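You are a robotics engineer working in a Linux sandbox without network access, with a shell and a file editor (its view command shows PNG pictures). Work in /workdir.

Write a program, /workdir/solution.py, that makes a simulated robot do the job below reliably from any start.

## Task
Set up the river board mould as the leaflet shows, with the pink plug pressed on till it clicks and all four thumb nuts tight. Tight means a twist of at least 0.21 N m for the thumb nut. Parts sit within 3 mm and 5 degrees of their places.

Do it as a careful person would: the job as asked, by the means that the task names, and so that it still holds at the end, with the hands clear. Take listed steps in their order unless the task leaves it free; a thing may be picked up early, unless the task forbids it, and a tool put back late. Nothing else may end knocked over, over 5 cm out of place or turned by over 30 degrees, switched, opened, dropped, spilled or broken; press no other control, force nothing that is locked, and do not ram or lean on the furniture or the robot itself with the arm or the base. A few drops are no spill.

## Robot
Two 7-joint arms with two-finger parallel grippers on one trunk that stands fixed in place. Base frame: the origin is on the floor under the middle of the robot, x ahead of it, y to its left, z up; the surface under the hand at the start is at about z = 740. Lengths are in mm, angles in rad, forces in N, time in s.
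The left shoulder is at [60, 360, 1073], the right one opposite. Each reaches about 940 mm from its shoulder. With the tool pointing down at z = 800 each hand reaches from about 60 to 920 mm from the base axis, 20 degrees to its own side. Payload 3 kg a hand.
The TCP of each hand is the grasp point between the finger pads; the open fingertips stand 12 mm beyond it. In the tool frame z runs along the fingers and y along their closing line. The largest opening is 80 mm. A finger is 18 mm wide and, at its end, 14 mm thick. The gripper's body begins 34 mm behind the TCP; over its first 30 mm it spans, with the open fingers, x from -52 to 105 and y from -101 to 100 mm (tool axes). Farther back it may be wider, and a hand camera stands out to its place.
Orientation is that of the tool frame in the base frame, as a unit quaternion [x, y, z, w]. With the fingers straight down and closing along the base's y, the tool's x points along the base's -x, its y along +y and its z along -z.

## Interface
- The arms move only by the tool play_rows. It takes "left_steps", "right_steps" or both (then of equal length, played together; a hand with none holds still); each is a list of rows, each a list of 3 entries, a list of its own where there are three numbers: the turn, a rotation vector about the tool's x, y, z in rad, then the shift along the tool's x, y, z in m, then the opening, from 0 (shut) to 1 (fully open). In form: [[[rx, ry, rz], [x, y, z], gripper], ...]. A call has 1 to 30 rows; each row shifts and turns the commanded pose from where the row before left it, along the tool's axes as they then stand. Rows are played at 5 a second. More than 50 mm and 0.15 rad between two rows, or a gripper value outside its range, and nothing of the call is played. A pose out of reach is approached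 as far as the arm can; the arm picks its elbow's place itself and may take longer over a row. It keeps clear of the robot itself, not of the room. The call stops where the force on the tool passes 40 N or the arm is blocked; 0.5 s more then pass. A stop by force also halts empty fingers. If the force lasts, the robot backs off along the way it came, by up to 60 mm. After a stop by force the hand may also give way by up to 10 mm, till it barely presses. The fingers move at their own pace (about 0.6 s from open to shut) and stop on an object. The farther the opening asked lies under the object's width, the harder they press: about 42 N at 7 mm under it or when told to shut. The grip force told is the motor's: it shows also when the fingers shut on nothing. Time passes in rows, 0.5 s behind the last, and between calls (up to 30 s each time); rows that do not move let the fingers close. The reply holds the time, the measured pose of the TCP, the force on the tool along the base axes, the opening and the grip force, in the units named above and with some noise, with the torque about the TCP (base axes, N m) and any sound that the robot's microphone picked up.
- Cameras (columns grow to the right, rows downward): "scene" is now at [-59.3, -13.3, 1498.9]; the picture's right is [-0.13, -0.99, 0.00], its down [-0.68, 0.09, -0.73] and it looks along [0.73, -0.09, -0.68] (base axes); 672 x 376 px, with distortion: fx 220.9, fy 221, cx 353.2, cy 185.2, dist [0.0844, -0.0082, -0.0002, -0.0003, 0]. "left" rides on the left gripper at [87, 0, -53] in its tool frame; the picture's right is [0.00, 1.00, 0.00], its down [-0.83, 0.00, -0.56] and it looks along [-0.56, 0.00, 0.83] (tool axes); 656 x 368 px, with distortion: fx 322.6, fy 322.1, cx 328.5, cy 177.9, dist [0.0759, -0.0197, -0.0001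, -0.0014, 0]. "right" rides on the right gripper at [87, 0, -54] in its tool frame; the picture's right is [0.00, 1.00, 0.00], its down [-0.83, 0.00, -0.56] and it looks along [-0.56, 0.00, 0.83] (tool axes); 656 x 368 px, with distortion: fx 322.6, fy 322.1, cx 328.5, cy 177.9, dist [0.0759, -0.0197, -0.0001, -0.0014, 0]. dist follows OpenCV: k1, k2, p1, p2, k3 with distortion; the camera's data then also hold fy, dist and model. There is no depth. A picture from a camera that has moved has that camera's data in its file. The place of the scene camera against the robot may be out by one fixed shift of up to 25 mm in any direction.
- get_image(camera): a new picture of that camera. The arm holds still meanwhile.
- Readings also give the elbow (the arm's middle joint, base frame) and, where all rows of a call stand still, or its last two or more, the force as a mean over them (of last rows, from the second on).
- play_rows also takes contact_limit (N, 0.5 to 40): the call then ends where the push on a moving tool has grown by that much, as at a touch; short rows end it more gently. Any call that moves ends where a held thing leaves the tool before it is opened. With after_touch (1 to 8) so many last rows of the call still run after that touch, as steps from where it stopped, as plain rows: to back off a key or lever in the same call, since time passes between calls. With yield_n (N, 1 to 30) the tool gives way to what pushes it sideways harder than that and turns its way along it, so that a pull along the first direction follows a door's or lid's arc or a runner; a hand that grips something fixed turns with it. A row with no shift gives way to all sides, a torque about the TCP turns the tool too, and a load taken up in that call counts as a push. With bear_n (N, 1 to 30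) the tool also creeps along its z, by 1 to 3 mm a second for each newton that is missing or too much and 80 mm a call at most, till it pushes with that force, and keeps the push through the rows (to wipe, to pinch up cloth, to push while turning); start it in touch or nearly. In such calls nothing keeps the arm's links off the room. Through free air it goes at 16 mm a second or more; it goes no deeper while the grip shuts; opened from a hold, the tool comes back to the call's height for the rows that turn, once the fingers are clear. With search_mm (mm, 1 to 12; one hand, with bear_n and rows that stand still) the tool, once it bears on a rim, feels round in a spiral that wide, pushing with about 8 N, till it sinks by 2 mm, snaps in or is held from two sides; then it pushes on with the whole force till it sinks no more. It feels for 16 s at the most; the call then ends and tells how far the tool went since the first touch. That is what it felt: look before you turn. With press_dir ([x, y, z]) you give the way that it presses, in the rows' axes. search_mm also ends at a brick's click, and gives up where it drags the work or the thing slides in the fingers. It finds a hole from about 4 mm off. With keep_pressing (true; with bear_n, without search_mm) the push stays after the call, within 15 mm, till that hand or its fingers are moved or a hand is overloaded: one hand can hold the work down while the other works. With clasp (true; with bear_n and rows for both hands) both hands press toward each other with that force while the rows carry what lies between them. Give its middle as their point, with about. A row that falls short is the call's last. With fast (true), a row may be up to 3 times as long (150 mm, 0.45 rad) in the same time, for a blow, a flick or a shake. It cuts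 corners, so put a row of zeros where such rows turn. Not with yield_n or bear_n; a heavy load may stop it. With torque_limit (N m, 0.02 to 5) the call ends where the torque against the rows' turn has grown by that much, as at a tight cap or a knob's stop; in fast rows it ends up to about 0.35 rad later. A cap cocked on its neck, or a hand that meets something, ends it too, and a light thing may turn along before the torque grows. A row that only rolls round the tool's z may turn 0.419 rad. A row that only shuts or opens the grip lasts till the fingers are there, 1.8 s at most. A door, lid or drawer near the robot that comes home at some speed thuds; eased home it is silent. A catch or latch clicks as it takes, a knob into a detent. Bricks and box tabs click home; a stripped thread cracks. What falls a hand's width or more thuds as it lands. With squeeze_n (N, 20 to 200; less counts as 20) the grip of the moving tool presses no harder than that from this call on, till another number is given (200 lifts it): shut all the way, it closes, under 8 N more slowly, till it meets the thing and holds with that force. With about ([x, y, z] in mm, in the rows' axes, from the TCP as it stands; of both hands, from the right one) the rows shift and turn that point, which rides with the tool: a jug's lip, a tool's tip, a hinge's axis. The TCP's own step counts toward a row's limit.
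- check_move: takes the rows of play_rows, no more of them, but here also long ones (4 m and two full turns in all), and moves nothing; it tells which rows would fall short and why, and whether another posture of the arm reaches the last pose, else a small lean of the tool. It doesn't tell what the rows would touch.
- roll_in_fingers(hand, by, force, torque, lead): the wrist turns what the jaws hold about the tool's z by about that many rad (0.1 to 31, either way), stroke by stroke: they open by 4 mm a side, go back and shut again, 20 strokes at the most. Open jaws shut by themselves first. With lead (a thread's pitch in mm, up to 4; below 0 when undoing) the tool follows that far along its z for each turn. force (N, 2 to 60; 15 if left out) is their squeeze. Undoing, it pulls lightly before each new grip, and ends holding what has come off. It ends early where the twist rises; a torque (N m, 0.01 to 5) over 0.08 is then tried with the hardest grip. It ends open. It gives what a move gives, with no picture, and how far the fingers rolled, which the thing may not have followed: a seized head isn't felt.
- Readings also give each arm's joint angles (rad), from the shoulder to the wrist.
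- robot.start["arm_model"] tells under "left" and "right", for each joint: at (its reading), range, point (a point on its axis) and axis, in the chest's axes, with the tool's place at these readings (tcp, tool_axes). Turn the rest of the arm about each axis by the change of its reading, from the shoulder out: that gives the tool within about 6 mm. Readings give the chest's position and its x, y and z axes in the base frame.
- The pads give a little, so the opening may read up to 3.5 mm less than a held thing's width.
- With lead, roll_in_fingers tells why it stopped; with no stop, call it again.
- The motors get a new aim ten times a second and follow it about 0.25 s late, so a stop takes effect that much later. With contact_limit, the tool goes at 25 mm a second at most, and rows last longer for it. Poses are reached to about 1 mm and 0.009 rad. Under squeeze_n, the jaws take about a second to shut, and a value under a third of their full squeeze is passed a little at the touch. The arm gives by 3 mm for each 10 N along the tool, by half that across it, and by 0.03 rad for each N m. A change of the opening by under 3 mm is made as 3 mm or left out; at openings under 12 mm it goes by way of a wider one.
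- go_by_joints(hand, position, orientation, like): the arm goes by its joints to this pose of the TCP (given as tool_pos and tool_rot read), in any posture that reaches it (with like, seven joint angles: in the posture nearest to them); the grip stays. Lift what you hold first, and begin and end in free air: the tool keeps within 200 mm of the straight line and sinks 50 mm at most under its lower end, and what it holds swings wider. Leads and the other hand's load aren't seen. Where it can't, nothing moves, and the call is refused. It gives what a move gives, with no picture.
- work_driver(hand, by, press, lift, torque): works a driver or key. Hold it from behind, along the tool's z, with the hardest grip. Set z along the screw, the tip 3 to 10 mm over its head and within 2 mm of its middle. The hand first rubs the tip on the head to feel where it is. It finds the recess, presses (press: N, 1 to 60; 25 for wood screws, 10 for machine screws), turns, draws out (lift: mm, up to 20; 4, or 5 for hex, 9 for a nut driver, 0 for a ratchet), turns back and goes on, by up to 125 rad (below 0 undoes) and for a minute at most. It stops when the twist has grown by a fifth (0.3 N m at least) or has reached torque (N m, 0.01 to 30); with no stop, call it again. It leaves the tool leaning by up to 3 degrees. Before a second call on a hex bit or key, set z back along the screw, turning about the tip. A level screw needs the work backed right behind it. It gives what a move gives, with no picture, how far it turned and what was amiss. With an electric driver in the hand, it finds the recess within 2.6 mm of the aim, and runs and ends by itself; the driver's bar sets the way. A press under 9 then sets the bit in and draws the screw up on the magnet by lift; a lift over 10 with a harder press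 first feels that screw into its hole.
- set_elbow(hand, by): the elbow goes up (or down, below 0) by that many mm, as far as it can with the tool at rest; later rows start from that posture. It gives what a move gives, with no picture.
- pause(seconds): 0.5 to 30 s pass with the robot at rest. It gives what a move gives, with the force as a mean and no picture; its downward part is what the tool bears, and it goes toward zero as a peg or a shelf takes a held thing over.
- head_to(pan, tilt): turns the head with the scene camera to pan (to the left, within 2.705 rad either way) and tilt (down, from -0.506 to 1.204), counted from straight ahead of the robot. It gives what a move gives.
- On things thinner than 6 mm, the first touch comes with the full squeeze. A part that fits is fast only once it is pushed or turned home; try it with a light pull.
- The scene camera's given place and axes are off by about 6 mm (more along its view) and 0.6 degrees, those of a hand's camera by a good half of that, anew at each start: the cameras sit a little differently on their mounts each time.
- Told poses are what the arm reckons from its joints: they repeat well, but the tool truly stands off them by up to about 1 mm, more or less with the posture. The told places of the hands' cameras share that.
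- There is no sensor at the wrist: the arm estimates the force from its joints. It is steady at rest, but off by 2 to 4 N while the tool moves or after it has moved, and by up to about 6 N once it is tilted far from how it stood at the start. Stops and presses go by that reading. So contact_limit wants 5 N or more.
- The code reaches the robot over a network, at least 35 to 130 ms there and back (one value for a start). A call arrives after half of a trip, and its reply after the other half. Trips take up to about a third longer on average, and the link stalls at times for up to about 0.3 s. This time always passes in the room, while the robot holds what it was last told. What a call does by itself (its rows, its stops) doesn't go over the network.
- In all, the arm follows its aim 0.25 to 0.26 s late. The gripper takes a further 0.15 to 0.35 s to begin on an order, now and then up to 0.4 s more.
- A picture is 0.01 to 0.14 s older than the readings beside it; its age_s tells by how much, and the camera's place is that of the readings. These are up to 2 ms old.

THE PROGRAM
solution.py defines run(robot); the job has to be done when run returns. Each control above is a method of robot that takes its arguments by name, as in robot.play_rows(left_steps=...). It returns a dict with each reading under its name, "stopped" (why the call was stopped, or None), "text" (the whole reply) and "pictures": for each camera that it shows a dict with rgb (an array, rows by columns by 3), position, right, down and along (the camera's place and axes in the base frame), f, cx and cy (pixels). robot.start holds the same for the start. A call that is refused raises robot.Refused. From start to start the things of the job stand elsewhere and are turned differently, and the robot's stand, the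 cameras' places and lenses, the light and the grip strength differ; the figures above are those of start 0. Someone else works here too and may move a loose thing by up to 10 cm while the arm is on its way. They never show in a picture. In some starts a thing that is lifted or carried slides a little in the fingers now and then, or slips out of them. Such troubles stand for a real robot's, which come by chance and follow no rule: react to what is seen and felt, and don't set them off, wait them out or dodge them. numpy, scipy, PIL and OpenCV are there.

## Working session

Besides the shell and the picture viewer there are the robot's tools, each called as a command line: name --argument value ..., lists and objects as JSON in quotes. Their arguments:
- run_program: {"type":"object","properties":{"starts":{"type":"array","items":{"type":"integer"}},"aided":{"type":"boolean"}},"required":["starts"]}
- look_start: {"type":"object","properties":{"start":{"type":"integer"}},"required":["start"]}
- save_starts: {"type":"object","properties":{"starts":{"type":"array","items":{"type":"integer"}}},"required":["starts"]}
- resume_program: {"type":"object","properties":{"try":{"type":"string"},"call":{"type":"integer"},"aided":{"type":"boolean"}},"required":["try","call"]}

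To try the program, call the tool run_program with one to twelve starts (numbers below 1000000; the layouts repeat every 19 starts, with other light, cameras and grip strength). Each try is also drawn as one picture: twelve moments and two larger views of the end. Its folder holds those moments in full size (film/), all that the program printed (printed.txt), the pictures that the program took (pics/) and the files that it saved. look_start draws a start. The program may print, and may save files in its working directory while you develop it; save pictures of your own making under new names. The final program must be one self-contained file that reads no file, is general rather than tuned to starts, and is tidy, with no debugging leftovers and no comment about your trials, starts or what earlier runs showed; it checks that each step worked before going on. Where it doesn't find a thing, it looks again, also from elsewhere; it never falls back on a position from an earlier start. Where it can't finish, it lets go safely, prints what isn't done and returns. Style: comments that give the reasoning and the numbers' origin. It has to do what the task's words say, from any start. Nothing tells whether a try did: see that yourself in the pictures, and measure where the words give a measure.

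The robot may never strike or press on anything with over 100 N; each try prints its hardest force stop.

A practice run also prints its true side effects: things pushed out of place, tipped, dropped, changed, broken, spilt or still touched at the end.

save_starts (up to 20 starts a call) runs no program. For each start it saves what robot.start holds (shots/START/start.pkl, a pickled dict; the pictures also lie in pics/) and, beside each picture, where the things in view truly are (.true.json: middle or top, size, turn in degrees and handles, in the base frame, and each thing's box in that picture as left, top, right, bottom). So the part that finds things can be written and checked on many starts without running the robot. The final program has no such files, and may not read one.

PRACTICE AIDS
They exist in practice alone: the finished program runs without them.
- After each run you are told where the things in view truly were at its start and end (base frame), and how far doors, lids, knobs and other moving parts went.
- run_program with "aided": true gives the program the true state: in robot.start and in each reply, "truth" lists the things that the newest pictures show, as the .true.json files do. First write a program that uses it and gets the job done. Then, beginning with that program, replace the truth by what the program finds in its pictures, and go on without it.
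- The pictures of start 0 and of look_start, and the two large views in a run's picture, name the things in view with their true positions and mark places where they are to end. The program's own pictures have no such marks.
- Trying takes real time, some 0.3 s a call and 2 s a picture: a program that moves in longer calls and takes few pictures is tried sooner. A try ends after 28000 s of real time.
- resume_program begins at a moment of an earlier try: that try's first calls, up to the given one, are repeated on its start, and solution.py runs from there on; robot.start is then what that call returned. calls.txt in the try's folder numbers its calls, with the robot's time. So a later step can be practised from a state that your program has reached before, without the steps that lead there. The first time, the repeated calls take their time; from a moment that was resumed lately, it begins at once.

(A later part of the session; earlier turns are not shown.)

resume_program --try "044_start88" --call 115

```text
start 88: the program crashed; ended at 582 s after 127 calls; force stops 1, the hardest at 40 N; side effects: none; picture: runs/050_start88/film.png
truly, at the start (base frame, mm): mould base middle [706.0, -121.0, 792.0], turned -87.0 degrees; long wall middle [740.0, 68.0, 770.0], turned -177.0 degrees; end wall middle [803.0, 200.0, 770.0], turned -87.0 degrees; walnut slab middle [712.0, 129.0, 762.0], turned 3.0 degrees; press block middle [653.0, 192.0, 760.0], turned -87.0 degrees; clamp bar middle [774.0, 254.0, 765.0], turned -87.0 degrees; long wall middle [762.0, -304.0, 770.0], turned 3.0 degrees; end wall middle [839.0, -429.0, 770.0], turned -87.0 degrees; maple slab middle [741.0, -368.0, 762.0], turned -177.0 degrees; press block middle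 [690.0, -437.0, 760.0], turned -87.0 degrees; clamp bar middle [818.0, -485.0, 765.0], turned -87.0 degrees; thick washer middle [736.0, 310.0, 761.0], turned -87.0 degrees; thick washer middle [801.0, 314.0, 761.0], turned -87.0 degrees; thick washer middle [786.0, -545.0, 761.0], turned -87.0 degrees; thick washer middle [851.0, -541.0, 761.0], turned -87.0 degrees; thumb nut middle [647.0, 248.0, 760.0], turned 3.0 degrees
truly, at the end (base frame, mm): mould base middle [707.0, -121.0, 792.0], turned -86.0 degrees; long wall middle [740.0, 68.0, 770.0], turned -177.0 degrees; end wall middle [803.0, 200.0, 770.0], turned -87.0 degrees; walnut slab middle [671.0, -122.0, 782.0], turned -86.0 degrees; press block middle [653.0, 192.0, 760.0], turned -87.0 degrees; clamp bar middle [774.0, 254.0, 765.0], turned -87.0 degrees; long wall middle [762.0, -304.0, 770.0], turned 3.0 degrees; maple slab middle [748.0, -119.0, 782.0], turned 94.0 degrees; thick washer middle [736.0, 310.0, 761.0], turned -87.0 degrees; thumb nut middle [647.0, 248.0, 760.0], turned 3.0 degrees; thumb nut middle [666.0, 309.0, 760.0], turned 3.0 degrees; core plug middle [712.0, -211.0, 792.0], turned 7.0 degrees; grey work board middle [751.0, -118.0, 750.0], turned -87.0 degrees; leaflet middle [1078.0, -172.0, 873.0], turned -92.0 degrees
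Trying again: the part slipped out of the right hand.
Trying again: the right hand did not get where it should: None.
Trying again: the right hand did not get where it should: None.
Trying again: the right hand did not get where it should: None.
Trying again: the right hand did not get where it should: None.
Trying again: the right hand did not get where it should: None.
Traceback (most recent call last):
  File "solution.py", line 2117, in run
    try: _run(Logged(robot))
         ~~~~^^^^^^^^^^^^^^^
  File "solution.py", line 2153, in _run
    def _run(robot): carry_on(*resumed(robot))
                     ~~~~~~~~^^^^^^^^^^^^^^^^^
  File "solution.py", line 2152, in carry_on
    job.stand_clear(); print(job.report())
    ~~~~~~~~~~~~~~~^^
  File "solution.py", line 2019, in stand_clear
    self.make_way()
    ~~~~~~~~~~~~~^^
  File "solution.py", line 1243, in make_way
    other.go_home()
    ~~~~~~~~~~~~~^^
  File "solution.py", line 986, in go_home
    self.move(self.home)
    ~~~~~~~~~^^^^^^^^^^^
  File "solution.py", line 974, in move
    raise Trouble(f"the {self.name} hand did not get where it should: {stopped}")
<run_path>.Trouble: the right hand did not get where it should: None
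```

```bash
cd /workdir; cut -c1-230 runs/050_start88/log.txt | tail -60; cat src/40_arm.py
```

```text
# held [-0.1   0.05  0.2  -0.04 -0.17  0.16] sup 1.00 1.00
97 play {right: 24} t 554.0 [736.8 -95.2 955.2] F [ 0.  -1.7 -0.7] J [0.2 1.2 0.3] REACH gap 36.2 35.4  
98 play {right: 16} t 555.0 [736.  -94.5 955.1] F [ 0.  -1.3 -1.3] J [0.2 1.2 0.3] REACH gap 36.2 35.1  
99 play {right: 16} t 555.9 [734.5 -93.8 954.4] F [-0.3 -1.3 -1.6] J [0.2 1.2 0.3] REACH gap 36.2 35.1  
100 play {right: 16} t 556.9 [734.2 -92.9 954.5] F [-0.1 -0.6 -1.5] J [0.2 1.2 0.3] REACH gap 36.2 35.1  
101 play {right: 16} t 557.7 [732.6 -91.6 954. ] F [-0.9 -1.1 -1.4] J [0.2 1.2 0.3] REACH gap 36.2 34.8  
# TROUBLE turn_over the right hand did not get where it should: None
102 play {right: 5} t 559.5 [730.6 -92.7 970.1] F [-0.4 -1.3 -0.7] J [0.2 1.2 0.3]  gap 36.2 34.8  
103 play {right: 12} t 560.8 [ 736.4 -104.3  953. ] F [-1.  -1.5 -0.8] J [0.3 1.4 0.3] REACH gap 36.2 35.5  
104 play {right: 7} t 561.6 [ 738.4 -104.6  949.2] F [-1.2 -1.3 -0.4] J [0.3 1.4 0.3] REACH gap 36.2 35.0  
105 play {right: 6} t 562.4 [ 739.6 -105.8  946.2] F [-1.  -1.8 -0.4] J [0.3 1.4 0.3] REACH gap 36.2 35.0  
106 play {right: 6} t 563.3 [ 740.3 -105.6  944.1] F [-1.  -1.6 -0.8] J [0.3 1.4 0.3] REACH gap 36.2 34.8  
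107 play {right: 6} t 564.1 [ 742.1 -106.8  940.4] F [-0.4 -1.7 -0.8] J [0.3 1.4 0.3] REACH gap 36.2 34.9  
# TROUBLE set_down the right hand did not get where it should: None
108 play {right: 14} t 565.6 [ 743.3 -109.6  941.8] F [-0.3 -2.1 -0.3] J [0.3 1.4 0.3] REACH gap 80.0 0.1  
109 play {right: 14} t 566.5 [ 743.9 -113.   941.6] F [-0.6 -2.5 -0.6] J [0.3 1.4 0.4] REACH gap 80.0 0.1  
110 play {right: 14} t 567.3 [ 744.4 -114.9  942.8] F [-0.8 -2.3 -0.8] J [0.3 1.4 0.4] REACH gap 80.0 0.0  
111 play {right: 14} t 568.1 [ 745.5 -118.2  942.4] F [-1.2 -1.8 -0.9] J [0.3 1.4 0.5] REACH gap 80.0 0.0  
112 play {right: 13} t 569.0 [ 746.5 -121.6  944.3] F [-0.9 -1.8 -0.4] J [0.3 1.4 0.6] REACH gap 80.0 0.1  
# TROUBLE survey_again the right hand did not get where it should: None
113 play {right: 17} t 569.8 [ 747.4 -123.4  943.9] F [-0.5 -1.6 -0.6] J [0.2 1.4 0.7] REACH gap 80.0 0.1  
114 play {right: 17} t 570.6 [ 748.4 -125.8  944.1] F [-0.8 -1.1 -0.3] J [0.2 1.4 0.8] REACH gap 80.0 0.1  
115 play {right: 16} t 571.4 [ 748.9 -128.   945.3] F [-1.  -1.5  0. ] J [0.2 1.4 0.8] REACH gap 80.0 0.1  
116 play {right: 16} t 572.3 [ 749.5 -130.3  944.8] F [-0.6 -1.1  0. ] J [0.2 1.4 0.9] REACH gap 80.0 0.0  
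117 play {right: 16} t 573.1 [ 750.  -132.1  946.1] F [-0.5 -1.3  0. ] J [0.2 1.4 1. ] REACH gap 80.0 0.1  
# TROUBLE survey_again the right hand did not get where it should: None
118 play {right: 14} t 574.0 [ 750.1 -132.6  945.9] F [ 0.  -1.5  0. ] J [0.2 1.4 1. ] REACH gap 80.0 0.1  
119 play {right: 14} t 574.8 [ 750.3 -133.2  947. ] F [ 0.5 -1.9  0.2] J [0.2 1.4 1.1] REACH gap 80.0 0.1  
120 play {right: 14} t 575.6 [ 750.  -134.2  946.6] F [ 0.2 -2.1 -0.2] J [0.2 1.4 1.2] REACH gap 80.0 0.1  
121 play {right: 14} t 576.5 [ 749.9 -135.   946.8] F [ 0.4 -1.9  0.2] J [0.2 1.4 1.2] REACH gap 80.0 0.1  
122 play {right: 14} t 577.3 [ 749.5 -136.1  947.4] F [ 0.1 -1.8  0.1] J [0.2 1.4 1.3] REACH gap 80.0 0.0  
# TROUBLE survey_again the right hand did not get where it should: None
123 play {right: 14} t 578.1 [ 749.7 -137.   947.9] F [-0.1 -1.9 -0.1] J [0.2 1.4 1.4] REACH gap 80.0 0.0  
124 play {right: 14} t 579.0 [ 749.6 -136.5  947.9] F [-0.1 -2.  -0.2] J [0.2 1.4 1.4] REACH gap 80.0 0.0  
125 play {right: 14} t 579.8 [ 749.6 -137.6  949.1] F [-0.5 -1.8  0.1] J [0.2 1.4 1.5] REACH gap 80.0 0.1  
126 play {right: 14} t 580.6 [ 749.3 -138.6  948.9] F [-0.1 -1.7  0.2] J [0.2 1.4 1.5] REACH gap 80.0 0.1  
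127 play {right: 14} t 581.5 [ 749.3 -139.5  949.6] F [-0.5 -1.6 -0.1] J [0.2 1.4 1.5] REACH gap 80.0 0.0  
Traceback (most recent call last):
  File "solution.py", line 2117, in run
    try: _run(Logged(robot))
         ~~~~^^^^^^^^^^^^^^^
  File "solution.py", line 2153, in _run
    def _run(robot): carry_on(*resumed(robot))
                     ~~~~~~~~^^^^^^^^^^^^^^^^^
  File "solution.py", line 2152, in carry_on
    job.stand_clear(); print(job.report())
    ~~~~~~~~~~~~~~~^^
  File "solution.py", line 2019, in stand_clear
    self.make_way()
    ~~~~~~~~~~~~~^^
  File "solution.py", line 1243, in make_way
    other.go_home()
    ~~~~~~~~~~~~~^^
  File "solution.py", line 986, in go_home
    self.move(self.home)
    ~~~~~~~~~^^^^^^^^^^^
  File "solution.py", line 974, in move
    raise Trouble(f"the {self.name} hand did not get where it should: {stopped}")
<run_path>.Trouble: the right hand did not get where it should: None
# END 490.42
# ---------------------------------------------------------------- the arms

DOWN = pose(np.diag([-1.0, 1.0, -1.0]))     # fingers down, closing along y
FULL_OPENING = 80.0
ROW_MM, ROW_RAD = 40.0, 0.13                # under the 50 mm and 0.15 rad that a row may have
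LOADED_MM = 25.0                            # a row with a part in the hand
SETTLE_ROWS = 2                             # with a call's last 0.5 s, time to come to rest
STRETCH = 709.0                             # shoulder to wrist; the arm gives up at 715
# The hand camera as the robot's description gives it: right, down, along and place.
MOUNT = pose(Rotation.from_matrix([[0, -0.827, -0.562], [1, 0, 0], [0, -0.562, 0.827]])
             .as_matrix(), (86.6, 0, -53.3))


class Trouble(Exception):
    """A step that could not be done."""


def upright(position, yaw, tilt=0.0):
    """A tool pose; a tilt above 0 lifts the camera and makes it look more steeply down."""
    return level(*position, yaw) @ turn(0, tilt, 0) @ DOWN


class Arm:
    def __init__(self, robot, name):
        self.robot, self.name = robot, name
        self.side = 1 if name == "left" else -1
        model, chest = robot.start["arm_model"][name], robot.start["chest position"]
        self.shoulder = np.add(chest, model["point"][1])
        wrist = np.array(model["tool_axes"]) @ np.subtract(model["point"][5], model["tcp"])
        self.wrist_out, self.wrist_back = norm(wrist[:2]), -wrist[2]
        # The last joint reads 0 with the camera toward the shoulder; the arms are mirrored.
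        self.roll_range = sorted(self.side * np.array(model["range"][6]))
        self.mount = MOUNT
        self.gain = np.ones(3, np.float32)  # evens out the camera's brightness and colour cast
        self.snapped = False                # whether the microphone has heard a push fit go home
        self.read(robot.start)
        self.load = None                    # the move whose thing it holds
        self.aim = self.tool                # rows count from the commanded pose, so track it
        self.opening = min(self.gap, FULL_OPENING)
        self.home = upright(self.shoulder + [380, 90 * self.side, -40], 0)
        self.first_joints = self.joints

    def read(self, reply):
        rotation = Rotation.from_quat(reply[self.name + "_tool_rot"]).as_matrix()
        self.tool = pose(rotation, reply[self.name + "_tool_pos"])
        self.gap = reply[self.name + "_finger_gap"]
        self.joints = list(reply[self.name + "_joint angles"])
        self.snapped |= "snap" in reply["text"]
        return reply

    # -- reach

    def posture(self, tools):
        """How far the wrist is from the shoulder, and the last joint's angle, at tool poses."""
        to_shoulder = self.shoulder - tools[..., :3, 3]
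        x, y, z = np.einsum("...ij,...i->j...", tools[..., :3, :3], to_shoulder)
        middle = np.mean(self.roll_range)
        return (np.hypot(np.hypot(x, y) - self.wrist_out, z + self.wrist_back),
                middle + wrap(np.arctan2(y, x) - middle))

    def strain(self, tools):
        """0 for an easy pose, rising to 1 at the limits of reach; above 1 is out of reach."""
        stretch, roll = self.posture(tools)
        spare = np.minimum(roll - self.roll_range[0], self.roll_range[1] - roll)
        return np.max([0 * roll, 1 + (stretch - STRETCH) / 25, 1 + (5 - spare / DEG) / 15], axis=0)

    @property
    def drift(self):
        """The upper arm's twist: 0 with the elbow straight up. It grows over many moves, till the
        elbow sticks out sideways or a joint comes to its end."""
        return abs(self.joints[2])

    def heading(self, tool):
        """The tool's yaw, unwound the way that the last joint has to go, and its tilt."""
        toward = tool[:2, 3] - self.shoulder[:2]
        natural = np.arctan2(toward[1], toward[0]) + self.posture(tool)[1]
        yaw = natural + wrap(yaw_of(tool @ DOWN) - natural)
        return np.r_[yaw, to_twist(turn(0, 0, -yaw) @ tool @ DOWN)[3:5]]

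    def line(self, start, goal, step=ROW_MM):
        """Poses from start to goal, one for each row. A thing that is held level stays level."""
        a, b = (np.r_[frame[:3, 3], self.heading(frame)] for frame in (start, goal))
        count = int(np.ceil(max(norm((b - a)[:3]) / step, norm((b - a)[3:]) / ROW_RAD, 1e-6)))
        return [level(*p[:4]) @ turn(p[4], p[5], 0) @ DOWN
                for p in np.linspace(a, b, count + 1)[1:]]

    # -- moves

    def play(self, poses, **options):
        """Plays one row for each pose and tells why they were stopped, if they were."""
        for first in range(0, len(poses), 30):
            rows, start = [], self.aim
            for frame in poses[first:first + 30]:
                twist = to_twist(inverse(self.aim) @ frame)
                rows.append([twist[3:].tolist(), (twist[:3] / 1000).tolist(),
                             float(self.opening / FULL_OPENING)])
                self.aim = frame
            reply = self.read(self.robot.play_rows(**{self.name + "_steps": rows}, **options))
            stopped = reply["stopped"]
            if stopped and "on the row's line" in stopped:
                way = unit(self.aim[:3, 3] - start[:3, 3])
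                self.aim = shift(*way * dot(way, self.tool[:3, 3] - start[:3, 3])) @ start
            elif stopped or "bear_n" in options:
                self.aim = self.tool
            if stopped and "left the tool" in stopped:
                self.load = None
                raise Trouble(f"the part slipped out of the {self.name} hand")
            if self.load and self.gap < self.load.hold.width / 2:
                raise Trouble(f"the {self.name} hand has lost its hold on the part")
            if stopped:
                return stopped
        return None

    def glide(self, *goals, step=ROW_MM, settle=SETTLE_ROWS, **options):
        """Goes through the goals in straight lines and comes to rest at the last."""
        poses = [self.aim]
        for goal in goals:
            poses += self.line(poses[-1], goal, step)
        return self.play(poses[1:] + poses[-1:] * settle, **options)

    def move(self, *goals, exact=False):
        """A move through free air, corrected by the pose that the arm then tells.

        The joints stick and slip, so half a millimetre is as exact as it gets.
        """
        step = LOADED_MM if self.load else ROW_MM
        stopped = self.glide(*goals, step=step)
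        for _ in range(4):
            miss = to_twist(inverse(goals[-1]) @ self.tool)
            if stopped or (norm(miss[:2]) < (0.5 if exact else 2) and abs(miss[2]) < 2
                           and norm(miss[3:]) < (0.25 if exact else 0.6) * DEG):
                break
            self.aim = self.tool
            stopped = self.glide(goals[-1], step=step)
        if stopped or norm(self.tool[:3, 3] - goals[-1][:3, 3]) > 3.5:
            raise Trouble(f"the {self.name} hand did not get where it should: {stopped}")

    def centre(self, goal):
        """Takes out the sideways lag that the arm gathers on a long way down."""
        for _ in range(2):
            miss = (goal - self.tool)[:2, 3]
            if norm(miss) > 0.7:
                self.glide(shift(*miss, 0) @ self.aim)

    def go_home(self):
        """Goes out of the way, and there takes up the posture that it had at first."""
        if not np.allclose(self.aim, self.home, atol=3):
            self.move(self.home)
        if self.drift > 0.3:
            with contextlib.suppress(self.robot.Refused):     # then the posture has to do as it is
                self.read(self.robot.go_by_joints(
                    hand=self.name, position=self.home[:3, 3].tolist(), like=self.first_joints,
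                    orientation=Rotation.from_matrix(self.home[:3, :3]).as_quat().tolist()))
                self.aim = self.tool

    def wiggle(self, depth):
        """Sinks along a small rosette, so that a part finds a gap that it just misses.

        A radius of 1.4 mm is a little more than the arm takes up before its joints move at all.
        """
        angles = np.arange(11) * 150 * DEG
        corners = np.r_[0, 1.4 * np.exp(1j * angles), 0]
        shares = np.linspace(0, 1, 25)[1:]
        path = np.interp(shares, np.linspace(0, 1, len(corners)), corners)
        poses = [shift(point.real, point.imag, -depth * share) @ self.aim
                 for point, share in zip(path, shares)]
        self.play(poses + poses[-1:] * SETTLE_ROWS)

    def grip(self, opening):
        self.opening = float(np.clip(opening, 0, FULL_OPENING))
        self.play([self.aim] * 3)

    def roll(self, by, **options):
        reply = self.read(self.robot.roll_in_fingers(hand=self.name, by=by, **options))
        self.aim, self.opening = self.tool, self.gap
        return reply

    def look_at(self, point, distance, yaw, tilt):
        """Looks at a point from a distance, or as near to that as the arm reaches with ease."""
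        inward = unit((self.shoulder - point) * [1, 1, 0])
        for short, lean in itertools.product(range(0, 400, 30), (0, -10, 10, -20, 20)):
            tool = upright((0, 0, 0), yaw, tilt + lean * DEG)
            tool[:3, 3] = point + short * inward - carry(tool @ self.mount, [0, 0, distance])
            if self.strain(tool) < 0.9:
                self.move(tool)
                break
        return self.look()

    def look(self):
        self.view = View(self, self.robot.get_image(camera=self.name)["pictures"][self.name])
        return self.view
```

```bash
cd /workdir; cat src/70_job.py
```

```text
# ---------------------------------------------------------------- the job

PITCH = 1.0                 # of the studs' M6 thread
SAG = 0.4                   # in coming down, a hand drifts this much away from the robot,
SKID = 2.2                  # and this times the sine of its tilt the way that its fingers point
# No stud or groove guides these parts. They may lie off by so much along and, at their ends,
# across: a slab has to leave room for the walls, and a block keep half of its 3 mm for the bar,
# which shifts it a little.
LEEWAY = {WALNUT: (1.7, 1.5), MAPLE: (1.7, 1.5), BLOCK: (1.5, 1.5)}
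TIGHT = 0.3                 # N m: the 0.21 asked, and a margin for the arm's rough sense of twist


class Job(Bench):
    def __init__(self, robot):
        super().__init__(robot)
        self.undone = []
        self.doubtful = True                # whether things have to be looked for
        self.shaken = False                 # whether a fall may have shifted the slabs

    def raised(self, tool):
        return shift(0, 0, max(self.mat + CARRY - tool[2, 3], 0)) @ tool

    def rise(self, arm, slowly):
        """Goes straight up to the carrying height, the first so many mm gently."""
        clear = shift(0, 0, slowly) @ arm.aim
        top = self.raised(clear)
        poses = arm.line(arm.aim, clear, 8) + arm.line(clear, top, 20)
        stopped = arm.play(poses + [top] * SETTLE_ROWS)
        if stopped:
            raise Trouble(f"the {arm.name} hand could not rise: {stopped}")

    # -- taking

    def lose(self, thing, what_happened):
        """Forgets where a thing seemed to lie, so that the next look has to find it anew."""
        self.loose.remove(thing)
        raise Trouble(f"{what_happened} {thing.kind.name}")

    def approach(self, move):
        """Looks at a loose thing from high up and from close by; returns the tool's pose on it."""
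        arm, thing = move.arm, move.thing
        self.make_way(arm)
        arm.opening = move.hold.taking
        for near, doubt in (False, 4), (True, 1.5):
            tool = thing.pose @ move.grasp
            arm.move(shift(0, 0, 28) @ tool if near else self.raised(tool))
            fit = Fit([thing], [arm.look()], self.around(), lying(thing.kind, doubt, 1))
            if not plain(fit, thing.kind):
                raise Trouble(f"the {thing.kind.name} is not where it was")
            thing.pose = move.origin = fit.pose
        return thing.pose @ move.grasp

    def take(self, move):
        """Grips a loose thing and lifts it."""
        arm, tool = move.arm, self.approach(move)
        if arm.glide(tool, step=4, contact_limit=10):
            if arm.tool[2, 3] > tool[2, 3] + 1.5:
                self.lose(move.thing, "the fingers met something beside the")
            arm.aim = shift(0, 0, 0.5) @ arm.tool
        arm.grip(0)
        if not move.hold.holding(arm.gap):
            self.lose(move.thing, "the fingers missed the")
        # The pads centre and square it; only its place between them is as it was seen.
        miss = to_twist(inverse(arm.tool) @ tool)
        move.held = from_twist(miss * [1, 0, 1, 0, 1, 0]) @ inverse(move.grasp)
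        arm.load = move
        self.rise(arm, 40)
        self.see_in_hand(move, arm.look())

    def see_in_hand(self, move, view):
        """Corrects where the thing sits in the fingers.

        It may have slid or swivelled between the pads. One picture tells depth poorly, so that is
        believed only where it explains clearly more of the edges than a thing that sits still.
        """
        arm, kind = move.arm, move.thing.kind
        model = Thing(SQUEEZED_PLUG if kind is PLUG else kind, arm.tool @ move.held)
        units = np.array([1, 1, 1, DEG, DEG, DEG if kind.period else 1e-6])
        still, slid = (Fit([model], [view], [], units * spread, arm.tool)
                       for spread in ([0.2, 0.3, 0.2, 0.3, 0.15, 0.4], [3, 0.6, 2, 0.5, 3, 2]))
        fit = slid if slid.support > still.support + (0.12 if kind.period else 0.3) else still
        move.thing.pose, move.held = fit.pose, inverse(arm.tool) @ fit.pose
        view.riders.append((model.shape, move.held))

    # -- placing

    def find_mould(self, views, near, held=None):
        """Moves the mould to where some views show it, judged near one pose on it."""
        near = shift(*near[:3, 3])
        spread = [1.5, 1.5, 0.5, 0.03 * DEG, 0.03 * DEG, 0.4 * DEG]
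        fit = Fit(self.mould, views, self.around(held), spread, near)
        if fit.support < 0.55:
            raise Trouble("the mould is not where it was")
        self.move_mould(near @ level(*fit.twist[:2], 0, fit.twist[5]) @ inverse(near))
        return fit

    def sight(self, move, tool):
        """A pose near the tool's from which the held thing hides least of the base."""
        def doubt(offset):
            trial = copy.copy(move.arm.view)
            trial.tool = self.raised(tool @ shift(*offset, 0))
            if move.arm.strain(trial.tool) >= 1:
                return np.inf
            edges = Profiles(trial, self.mould[0], self.around(move.thing), 1)
            rate = edges.twist_rate(tool @ move.held)
            weights = np.array([1, 1, 0, 0, 0, norm(move.thing.kind.size[:2]) ** 2 / 4])
            prior = np.diag(np.array([2, 2, 0.5, 1e-3, 1e-3, 0.01]) ** -2)
            return weights @ np.diag(inverse(rate.T @ rate + prior))

        offsets = itertools.product((0, 35), (-50, 0, 50))
        return self.raised(tool @ shift(*min(offsets, key=doubt), 0))

    def in_grooves(self, goal, fit):
        """An end wall's goal, moved to where the long walls' grooves are; these walls have play."""
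        ends = [min(carry(where, [[x, 7, 0] for x in (GROOVE, -GROOVE)]),
                    key=lambda end: norm(end - goal[:3, 3]))
                for thing, where in zip(self.mould, fit.poses) if thing.kind is LONG_WALL]
        x, y, _ = ends[1] - ends[0]
        return (shift(*np.mean(ends, axis=0)[:2] - goal[:2, 3], 0) @ goal
                @ turn(0, 0, wrap(np.arctan2(y, x) - yaw_of(goal), np.pi)))

    def aim_at(self, move, rise):
        """Brings the held thing just over its seat; returns the tool pose that puts it there.

        The last look shows both in one picture, so that the arm's own errors drop out.
        """
        arm, seat, views = move.arm, move.seat, []
        for near in (False, True):
            tool = self.frame @ seat @ inverse(move.held)
            if near:
                arm.move(self.raised(tool), shift(0, 0, rise + 9) @ tool)
            else:
                arm.move(self.raised(arm.aim), self.sight(move, tool))
            views.append(arm.look())
            self.see_in_hand(move, views[-1])
            fit = self.find_mould(views, self.frame @ seat, move.thing)
        goal = self.frame @ seat
        if move.thing.kind is END_WALL:
            goal = self.in_grooves(goal, fit)
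        tool = goal @ inverse(move.held)
        if move.hold.drop:                  # lower than planned, the fingertips would drag things
            tool[2, 3] = max(tool[2, 3], (goal @ move.grasp)[2, 3])
        return tool

    def lower(self, arm, tool, rise, ledges, enough, beyond):
        """Lowers the hand to a pose and a little beyond, and tells whether it came low enough.

        It wiggles over each ledge, and wherever else the part catches. A part that stops just
        short is pressed: it may touch with one end, and then rights itself in the fingers.
        """
        def height():
            return arm.tool[2, 3] - tool[2, 3]

        arm.move(shift(0, 0, rise + 3.5) @ tool, exact=True)
        while True:
            stop = max([ledge + 1 for ledge in ledges if ledge < height()], default=-beyond)
            arm.glide(shift(0, 0, stop) @ tool, step=1.5, settle=1, contact_limit=8)
            before = height()
            if before > enough:
                arm.wiggle(4)
            if height() <= enough or height() > before - 2.3:
                break
        if enough < height() < 6:
            arm.glide(shift(0, 0, -5) @ tool, step=1, contact_limit=14)
        return height() <= enough

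    def leave(self, move):
        move.arm.load = None
        move.arm.grip(max(move.hold.leaving, move.arm.gap))
        self.rise(move.arm, 16)

    def set_down(self, move, goal):
        """Sets the held thing down on the bench."""
        tool = goal @ inverse(move.held)
        move.arm.move(self.raised(move.arm.aim), self.raised(tool), shift(0, 0, 12) @ tool)
        move.arm.glide(shift(0, 0, -1.5) @ tool, step=2, contact_limit=8)
        move.thing.pose = goal
        self.leave(move)

    def press_plug(self, arm, tool):
        """A push fit takes up to 30 N, and the arm gives by 0.3 mm for each N; 4.5 mm are spare."""
        for limit in (28, 36):
            if not arm.snapped:
                arm.glide(shift(0, 0, -4.5 - 0.3 * limit) @ tool, step=1, contact_limit=limit)
        if not arm.snapped:
            raise Trouble("the plug did not click")

    def tighten(self, move):
        """Runs a nut that rests on its thread down and tightens it; tells whether it is tight.

        The hand first lets go and centres on the stud, or it would swing the mould about. A twist
        that rises before the nut can be down is a bad start: it is turned back and started again.
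        """
        arm = move.arm
        arm.load = None
        tool = self.frame @ move.seat @ move.grasp
        left = arm.tool[2, 3] - (self.frame @ move.seat @ inverse(move.held))[2, 3]
        arm.grip(move.hold.leaving)
        arm.move(shift(0, 0, left) @ tool, exact=True)
        for _ in range(8):
            reply = arm.roll(31, lead=PITCH, torque=TIGHT)
            if "hold nothing" in (reply["stopped"] or ""):
                raise Trouble("the thumb nut is not on its stud")
            left -= PITCH * reply["fingers rolled"] / (2 * np.pi)
            tight = "rose to the torque" in (reply["stopped"] or "")
            if tight and left < 2.5:
                return True
            if tight:
                left += PITCH * abs(arm.roll(-7, lead=-PITCH)["fingers rolled"]) / (2 * np.pi)
            if left < -5:
                break
        return False

    def overlook(self, arm, yaw=0.0):
        view = arm.look_at(carry(self.frame, [0, 0, SLAB_TOP]), 250, yaw, 10 * DEG)
        self.find_mould([view], self.frame)
        return view

    def toward_wall(self, thing, place, by):
        """A slab's place moved toward its long wall; None as long as that wall is not on."""
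        side = np.sign(place[0, 3])
        walled = thing.kind in SLABS and any(
            wall.kind is LONG_WALL and (inverse(self.frame) @ wall.pose)[0, 3] * side > 0
            for wall in self.mould)
        return shift(side * by, 0, 0) @ place if walled else None

    def lies_at(self, thing, place, view):
        """Measures where a thing has come to lie, and tells whether that is near enough its place.

        What sits on studs or in grooves only has to be there. Once a slab's wall is on, the slab
        may lie right against it.
        """
        kind, limits = thing.kind, LEEWAY.get(thing.kind)
        if (by_wall := self.toward_wall(thing, place, 1)) is not None:
            place, limits = by_wall, [limit + 0.6 for limit in limits]
        spread = lying(kind, 2.5, 1.5, 0.3) if limits else lying(kind, 0.6, 0.4, 0.3)
        fit = Fit([Thing(kind, self.frame @ place)], [view], self.around(thing), spread)
        thing.pose = fit.pose
        x, y, _, _, _, yaw = abs(fit.twist)
        off = x, y + yaw * kind.size[0] / 2
        return plain(fit, kind) and (not limits or all(np.less(off, limits)))

    def fit_part(self, move, step, place):
        arm, thing, kind = move.arm, move.thing, step.kind
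        drift = (kind in LEEWAY) * (np.r_[SAG, 0] + SKID * (move.goal @ move.grasp)[:2, 2])
        move.seat = inverse(self.frame) @ shift(*-drift, 0) @ move.goal
        rise, *ledges = np.array([step.entry, *step.ledges]) - move.seat[2, 3]
        self.take(move)
        arm.snapped = False
        for _ in range(3):
            tool = self.aim_at(move, rise)
            # A nut stops on its thread and the plug at its catch. A part should just touch its
            # seat: let go in the air it hops aside, and pressed it is dragged as the arm gives.
            enough = {NUT: rise - 3.5, PLUG: 4}.get(kind, 2.5)
            if self.lower(arm, tool, rise, ledges, enough, 0 if move.hold.drop else 1.6):
                break
        else:
            raise Trouble(f"the {kind.name} would not go in")
        if kind.period:
            arm.centre(self.frame @ move.seat @ inverse(move.held))
        if kind is PLUG:
            self.press_plug(arm, tool)
        if kind is NUT and not self.tighten(move):
            self.undone.append("a thumb nut is not tight")
        self.leave(move)
        thing.pose = self.frame @ place
        # The plug's click and a nut's twist have told that they are on. A washer shows best from
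        # right here; all else, and a washer in doubt, is looked at together with the whole mould.
        sure = kind in (PLUG, NUT) or (kind is WASHER and self.lies_at(thing, place, arm.look()))
        self.accept(thing, sure or self.lies_at(thing, place, self.overlook(arm)))

    def accept(self, thing, in_place):
        if not in_place:
            raise Trouble(f"the {thing.kind.name} lies off its place")
        self.loose.remove(thing)
        self.mould.append(thing)

    def check_slabs(self):
        """A part that fell on the mould may have shifted them; such a slab counts as loose again.

        That shows once the part is off the mould, and as long as no block covers the slabs.
        """
        base, put_in = self.mould[0], {thing.kind: thing for thing in self.mould}
        if (not self.shaken or BLOCK in put_in or any(map(self.missing, LARGE))
                or any(thing.distance(base.shape, base.pose) < 3 for thing in self.loose)):
            return
        arm = self.arm_near(self.frame)
        for step in STEPS:
            slab = step.kind in SLABS and put_in.get(step.kind)
            if slab and not self.lies_at(slab, *step.places, self.overlook(arm)):
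                self.mould.remove(slab)
                self.loose.append(slab)
        self.shaken = False

    def slide_back(self, slab, place):
        """The move that drags a shifted slab home, where its wall leaves no room for a finger.

        It goes on till the wall squares the slab.
        """
        goal = self.toward_wall(slab, place, 2.5)
        return goal is not None and self.plan(slab, self.frame @ goal, touches(slab.kind))

    def block_shows(self, place, out):
        """Whether, from right above a bar, its block's yellow shows so many mm beside it."""
        bar = self.frame @ place
        view = self.arm_near(bar).look_at(bar[:3, 3], 200, wrap(yaw_of(bar), np.pi), 10 * DEG)
        self.find_mould([view], bar)
        lines = [[(x, side * (BLOCK.size[1] / 2 + out), 0) for x in range(-48, 49, 4)]
< truncated lines 309-330 >
...      self.leave(move)

    # -- choosing

    def plan(self, thing, goal, ways=None):
        """The easiest move of a thing to a goal that no loose thing lies on, or None."""
        others = self.around(thing)
        if any(other.distance(thing.shape, goal) < -0.5 for other in others if other in self.loose):
            return None
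        return best_move(self.arms, thing, goal, ways or holds(thing.kind), others, self.mat)

    def plan_fitting(self, thing, goal):
        """A nut is turned about the tool's axis, so the hand that puts it on has to be upright."""
        return self.plan(thing, goal, [hold for hold in holds(thing.kind)
                                       if thing.kind is not NUT or not hold.tilt])

    def can_lift(self, thing, ways=None):
        return best_move(self.arms, thing, thing.pose, ways or holds(thing.kind),
                         self.around(thing), self.mat)

    def choose(self, kind, places):
        """A part, its place and its move (None if it needs more than one).

        Parts and places are paired as a whole, so that no part is left with a place out of reach.
        """
        parts = [thing for thing in self.loose if thing.kind.upright is kind]
        if not parts:
            raise Trouble(f"no {kind.name} is to be seen")
        moves = [[self.plan_fitting(thing, self.frame @ place) if thing.kind is kind else None
                  for place in places] for thing in parts]
        costs = np.array([[move.cost if move else 10 for move in row] for row in moves])
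        i, j = min(zip(*linear_sum_assignment(costs)), key=lambda pair: costs[pair])
        return parts[i], places[j], moves[i][j]

    def vacant(self, thing, spot, room):
        return all(other.distance(thing.shape, spot) > room for other in self.around(thing))

    def best_spot(self, thing, goal, plan):
        """The easiest of a plan's moves to the free spots by the mould, or None.

        From the spot a hand has to be able to lift the thing, and to take it to a goal if given.
        """
        options = []
        grid = itertools.product(range(*ON_THE_MAT, 30), range(-260, 261, 40), thing.kind.facings)
        for x, y, yaw in grid:
            spot = self.frame @ level(x, y, 0, yaw)
            if self.vacant(thing, spot, 10):
                with supposed(thing, spot):
                    onward = self.plan_fitting(thing, spot if goal is None else goal)
                there = onward and plan(spot)
                if there:
                    off_middle = abs(x - np.mean(ON_THE_MAT)) / 100
                    options.append((there.cost + onward.cost + off_middle, there))
        return min(options, key=lambda option: option[0], default=(0, None))[1]

    def set_aside(self, thing, goal=None, ways=None):
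        move = self.best_spot(thing, goal, lambda spot: self.plan(thing, spot, ways))
        if not move:
            raise Trouble(f"there is no place to set the {thing.kind.name} down")
        self.take(move)
        self.set_down(move, move.goal)
        thing.pose = shift(0, 0, -move.hold.drop) @ thing.pose

    def plan_passing(self, thing, goal):
        """One hand's move with an overturned thing, the other's, and where that one takes it."""
        kind, others, options = thing.kind, self.around(thing), []
        # Hands at right angles to each other have to share the thing's length between them.
        aside = [hold for hold in holds(kind) if abs(hold.x) >= 25 or kind.roll > QUARTER]
        for giver, taker in itertools.permutations(self.arms):
            lift = best_move([giver], thing, thing.pose, aside, others, self.mat)
            if not lift:
                continue
            lift.goal = meeting(lift, carry(self.frame, MEETING))
            tools = {hold: taking_over(lift, taker, hold) for hold in holds(kind.upright)}
            ways = [hold for hold, tool in tools.items() if tool is not None]
            with supposed(thing, lift.goal):
                landing = ways and self.best_spot(
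                    Thing(kind.upright, goal), goal, lambda spot: best_move(
                        [taker], Thing(kind.upright, spot), spot, ways, others, self.mat))
            if landing:
                options.append((lift, landing, tools[landing.hold]))
        return min(options, key=lambda option: option[0].cost + option[1].cost, default=None)

    def turn_over(self, lift, landing, tool):
        """Passes an overturned thing from hand to hand, and sets it down the right way up.

        One hand alone cannot roll it so far: its body would meet the table.
        """
        giver, taker, offer = lift.arm, landing.arm, lift.goal @ lift.grasp
        self.take(lift)
        giver.move(shift(0, 0, (offer - giver.aim)[2, 3]) @ giver.aim, offer)
        self.see_in_hand(lift, giver.look())
        tool = lift.thing.pose @ inverse(lift.goal) @ tool
        taker.opening = landing.hold.width + PASSING
        taker.move(tool @ shift(0, 0, -120), tool @ shift(0, 0, -35))
        if not taker.glide(tool, step=4, contact_limit=10):
            taker.grip(0)
        passed = taker.opening == 0 and landing.hold.holding(taker.gap)
        if passed:
            giver.load, taker.load = None, landing
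        free = lift if passed else landing
        free.arm.grip(free.hold.width + PASSING)
        free.arm.move(free.arm.aim @ shift(0, 0, -120))
        free.arm.go_home()
        if not passed:
            raise Trouble(f"the {taker.name} hand could not take the {lift.thing.kind.name} over")
        self.set_down(landing, landing.goal)
        self.loose.remove(lift.thing)
        self.survey_again()

    def best_drag(self, thing, near):
        """The easiest drag of one of the near things that leaves room to lift a thing, or None.

        Walls and the plug would topple. A drag is rough, so it goes 6 mm farther than it has to.
        """
        few = [hold for hold in holds(thing.kind) if hold.x % 20 == 0 or thing.kind is WASHER]
        low = [other for other in near
               if other.kind.size[2] < 25 and abs(other.pose[2, 3] - self.mat) < 3]
        options = []
        for other, way in itertools.product(low, circle(0, 0, 1, 8)):
            for length in range(12, 100, 8):
                short, spot = (shift(*way * far, 0) @ other.pose for far in (length - 6, length))
                if not self.vacant(other, spot, 4):
                    break
                with supposed(other, short):
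                    lift = self.can_lift(thing, few)
                if lift and ON_THE_MAT[0] < (inverse(self.frame) @ spot)[0, 3] < ON_THE_MAT[1]:
                    with supposed(other, spot):
                        lift = self.can_lift(thing, few)
                    drag = lift and self.plan(other, spot, touches(other.kind))
                    if drag:
                        options.append((lift.cost + drag.cost + length / 40, drag))
                        break
        return min(options, key=lambda option: option[0], default=(0, None))[1]

    def drag(self, move):
        """Bears on a thing with the shut fingers, which cling to it better than the mat does."""
        arm, tool = move.arm, self.approach(move)
        arm.glide(shift(0, 0, -HOVER - 3) @ tool, step=2, contact_limit=6)
        arm.play([arm.aim] * 4, bear_n=6)
        goal = shift(*(move.goal - move.thing.pose)[:2, 3], 0) @ arm.aim
        arm.glide(goal, step=3, settle=0, bear_n=6)
        self.rise(arm, 16)

    def push_over(self, thing):
        """Lays a part flat that stands on its rim or leans. A washer may fall either way.

        The shut fingers start 6 mm off it, above its middle and just clear of a stick. They push
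        to 10 mm past its foot: twice as far as a nut has to be tipped before it falls.
        """
        skin, radius, options = carry(thing.pose, thing.shape.skin), thing.kind.size[0] / 2, []
        floor = skin[:, 2].min()
        height = max(0.7 * np.ptp(skin[:, 2]), STICK.size[2] + 2.6)
        middle = np.r_[skin[:, :2].mean(axis=0), floor + height]
        push = 10 + 2 * radius * abs(thing.pose[2, 2])
        for side in (1, -1) if thing.kind is WASHER else (1,):
            out = side * unit(thing.pose[:3, 2] * [1, 1, 0])
            if not all(self.vacant(thing, shift(*-far * out) @ thing.pose, 0)
                       for far in (radius, 2 * radius)):
                continue
            for arm, quarters, tilt in itertools.product(self.arms, range(4), TILTS[1:-1]):
                hand = upright(middle, np.arctan2(out[1], out[0]) + quarters * QUARTER, tilt)
                hand = hand @ shift(6 * np.sign(tilt), 0, 0)    # its lower edge does the pushing
                tips = carry(hand, FINGERTIPS)
                hand = shift(0, 0, middle[2] - tips[:, 2].min()) @ hand
                behind = dot(skin, out).max() - dot(tips, out).min()
                ends = [shift(*(behind + far) * out) @ hand for far in (6, -push)]
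                strain = arm.strain(np.array(ends + [self.raised(ends[0])])).max()
                if (strain < 1 and has_room(ends[0], 0, self.around(), floor)
                        and has_room(ends[1], 0, self.around(thing), floor)):
                    options.append((strain + abs(tilt) / (15 * DEG), arm, ends))
        if not options:
            raise Trouble(f"no hand can lay the {thing.kind.name} flat")
        _, arm, (start, end) = min(options, key=lambda option: option[0])
        self.make_way(arm)
        arm.opening = 0
        arm.move(self.raised(start), shift(0, 0, 28) @ start)
        if not arm.glide(start, step=4, contact_limit=8):
            arm.glide(end, step=2, contact_limit=8)
        self.rise(arm, 16)
        self.loose.remove(thing)
        self.survey_again()

    def make_room(self, thing, goal):
        """Frees a thing that is hemmed in: by a drag, a hold near its end or moving a neighbour."""
        gaps = {other: other.distance(thing.shape, thing.pose) for other in self.loose}
        near = sorted((other for other in gaps if gaps[other] < FAR), key=gaps.get)
        move, near_its_end = self.best_drag(thing, near), holds(thing.kind, 65)
        if move:
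            self.drag(move)
            self.survey_again()
        elif self.can_lift(thing, near_its_end):
            self.set_aside(thing, goal, near_its_end)
        else:
            neighbour = next(filter(self.can_lift, near), None)
            if neighbour is None:
                raise Trouble(f"no hand can take hold of the {thing.kind.name}")
            self.set_aside(neighbour)

    # -- the whole

    def let_go(self):
        """Puts back what a hand holds, and brings the hands up."""
        for arm in self.arms:
            move, arm.load, arm.aim = arm.load, None, arm.tool
            if move and arm.opening == 0 and arm.gap > 1.5:     # half a washer's thickness
                self.rise(arm, 16)
                self.set_down(move, move.origin)
            elif arm.tool[2, 3] < self.mat + CARRY - 5:
                if arm.opening == 0:
                    arm.grip(arm.gap + LEAVING)
                self.rise(arm, 16)

    def persist(self, action):
        """Does one step of the job; after a trouble it lets go, looks again and tries anew."""
        for tries_left in reversed(range(7)):
            try:
                if self.doubtful:
                    self.let_go()
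                    if self.fences is None:
                        self.survey()
                    else:
                        self.survey_again()
                    self.doubtful = False
                return action()
            except Trouble as trouble:
                if not tries_left:
                    raise
                print(f"Trying again: {trouble}.")
                self.doubtful = self.shaken = True

    def empty_places(self, step):
        filled = [(inverse(self.frame) @ thing.pose)[:3, 3]
                  for thing in self.mould if thing.kind is step.kind]
        return [place for place in step.places
                if all(norm(place[:3, 3] - spot) > 10 for spot in filled)]

    def advance(self):
        """Puts the next part in, or does what has to be done with it first."""
        self.check_slabs()
        step = next(filter(self.empty_places, STEPS))
        thing, place, move = self.choose(step.kind, self.empty_places(step))
        goal = self.frame @ place if thing.kind is step.kind else None
        if lean_of(thing.pose) > (24 if thing.kind is WASHER else 60) * DEG:
            self.push_over(thing)
        elif move:
            self.fit_part(move, step, place)
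        elif goal is None and (passing := self.plan_passing(thing, self.frame @ place)):
            self.turn_over(*passing)
        elif slide := self.slide_back(thing, place):
            self.drag(slide)
            self.accept(thing, self.lies_at(thing, place, self.overlook(slide.arm)))
        elif self.can_lift(thing):
            self.set_aside(thing, goal)
        else:
            self.make_room(thing, goal)

    def fit_next(self, step):
        count = len(self.empty_places(step))
        for _ in range(8):
            self.advance()
            if len(self.empty_places(step)) < count:
                return
        raise Trouble(f"no hand can bring the {step.kind.name} to its place")

    def inspect(self):
        """A last look at the whole, from two sides; bars and nuts hide the blocks and washers."""
        if any(self.block_shows(place, 3) for place in BAR_PLACES):
            self.undone.append("a press block sticks out from under its bar")
        arm = self.arm_near(self.frame)
        views = [self.overlook(arm, yaw * DEG) for yaw in (-60, 60)]
        for thing in self.mould[1:]:
            fit = Fit([thing], views, self.around(), lying(thing.kind, 0.8, 0.4, 0.3))
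            if thing.kind not in (BLOCK, WASHER) and not plain(fit, thing.kind):
                self.undone.append(f"the {thing.kind.name} is no longer in its place")

    def work(self):
        for step in STEPS:
            while self.empty_places(step):
                self.persist(lambda: self.fit_next(step))
            if step.kind is BAR:
                for place in BAR_PLACES:
                    self.persist(lambda: self.square_block(place))
        self.persist(self.inspect)

    def stand_clear(self):
        self.let_go()
        self.make_way()

    def report(self):
        placed = collections.Counter(thing.kind for thing in self.mould)
        undone = self.undone + [f"{count} x {kind.name} not put in"
                                for kind, count in (collections.Counter(NEEDED) - placed).items()]
        return "Not done: " + "; ".join(undone) + "." if undone else "The mould is set up."


def run(robot):
    job = Job(robot)
    for stage in job.work, job.stand_clear:
        try:
            stage()
        except (Trouble, robot.Refused) as trouble:
            job.undone.append(str(trouble))
    print(job.report())
```

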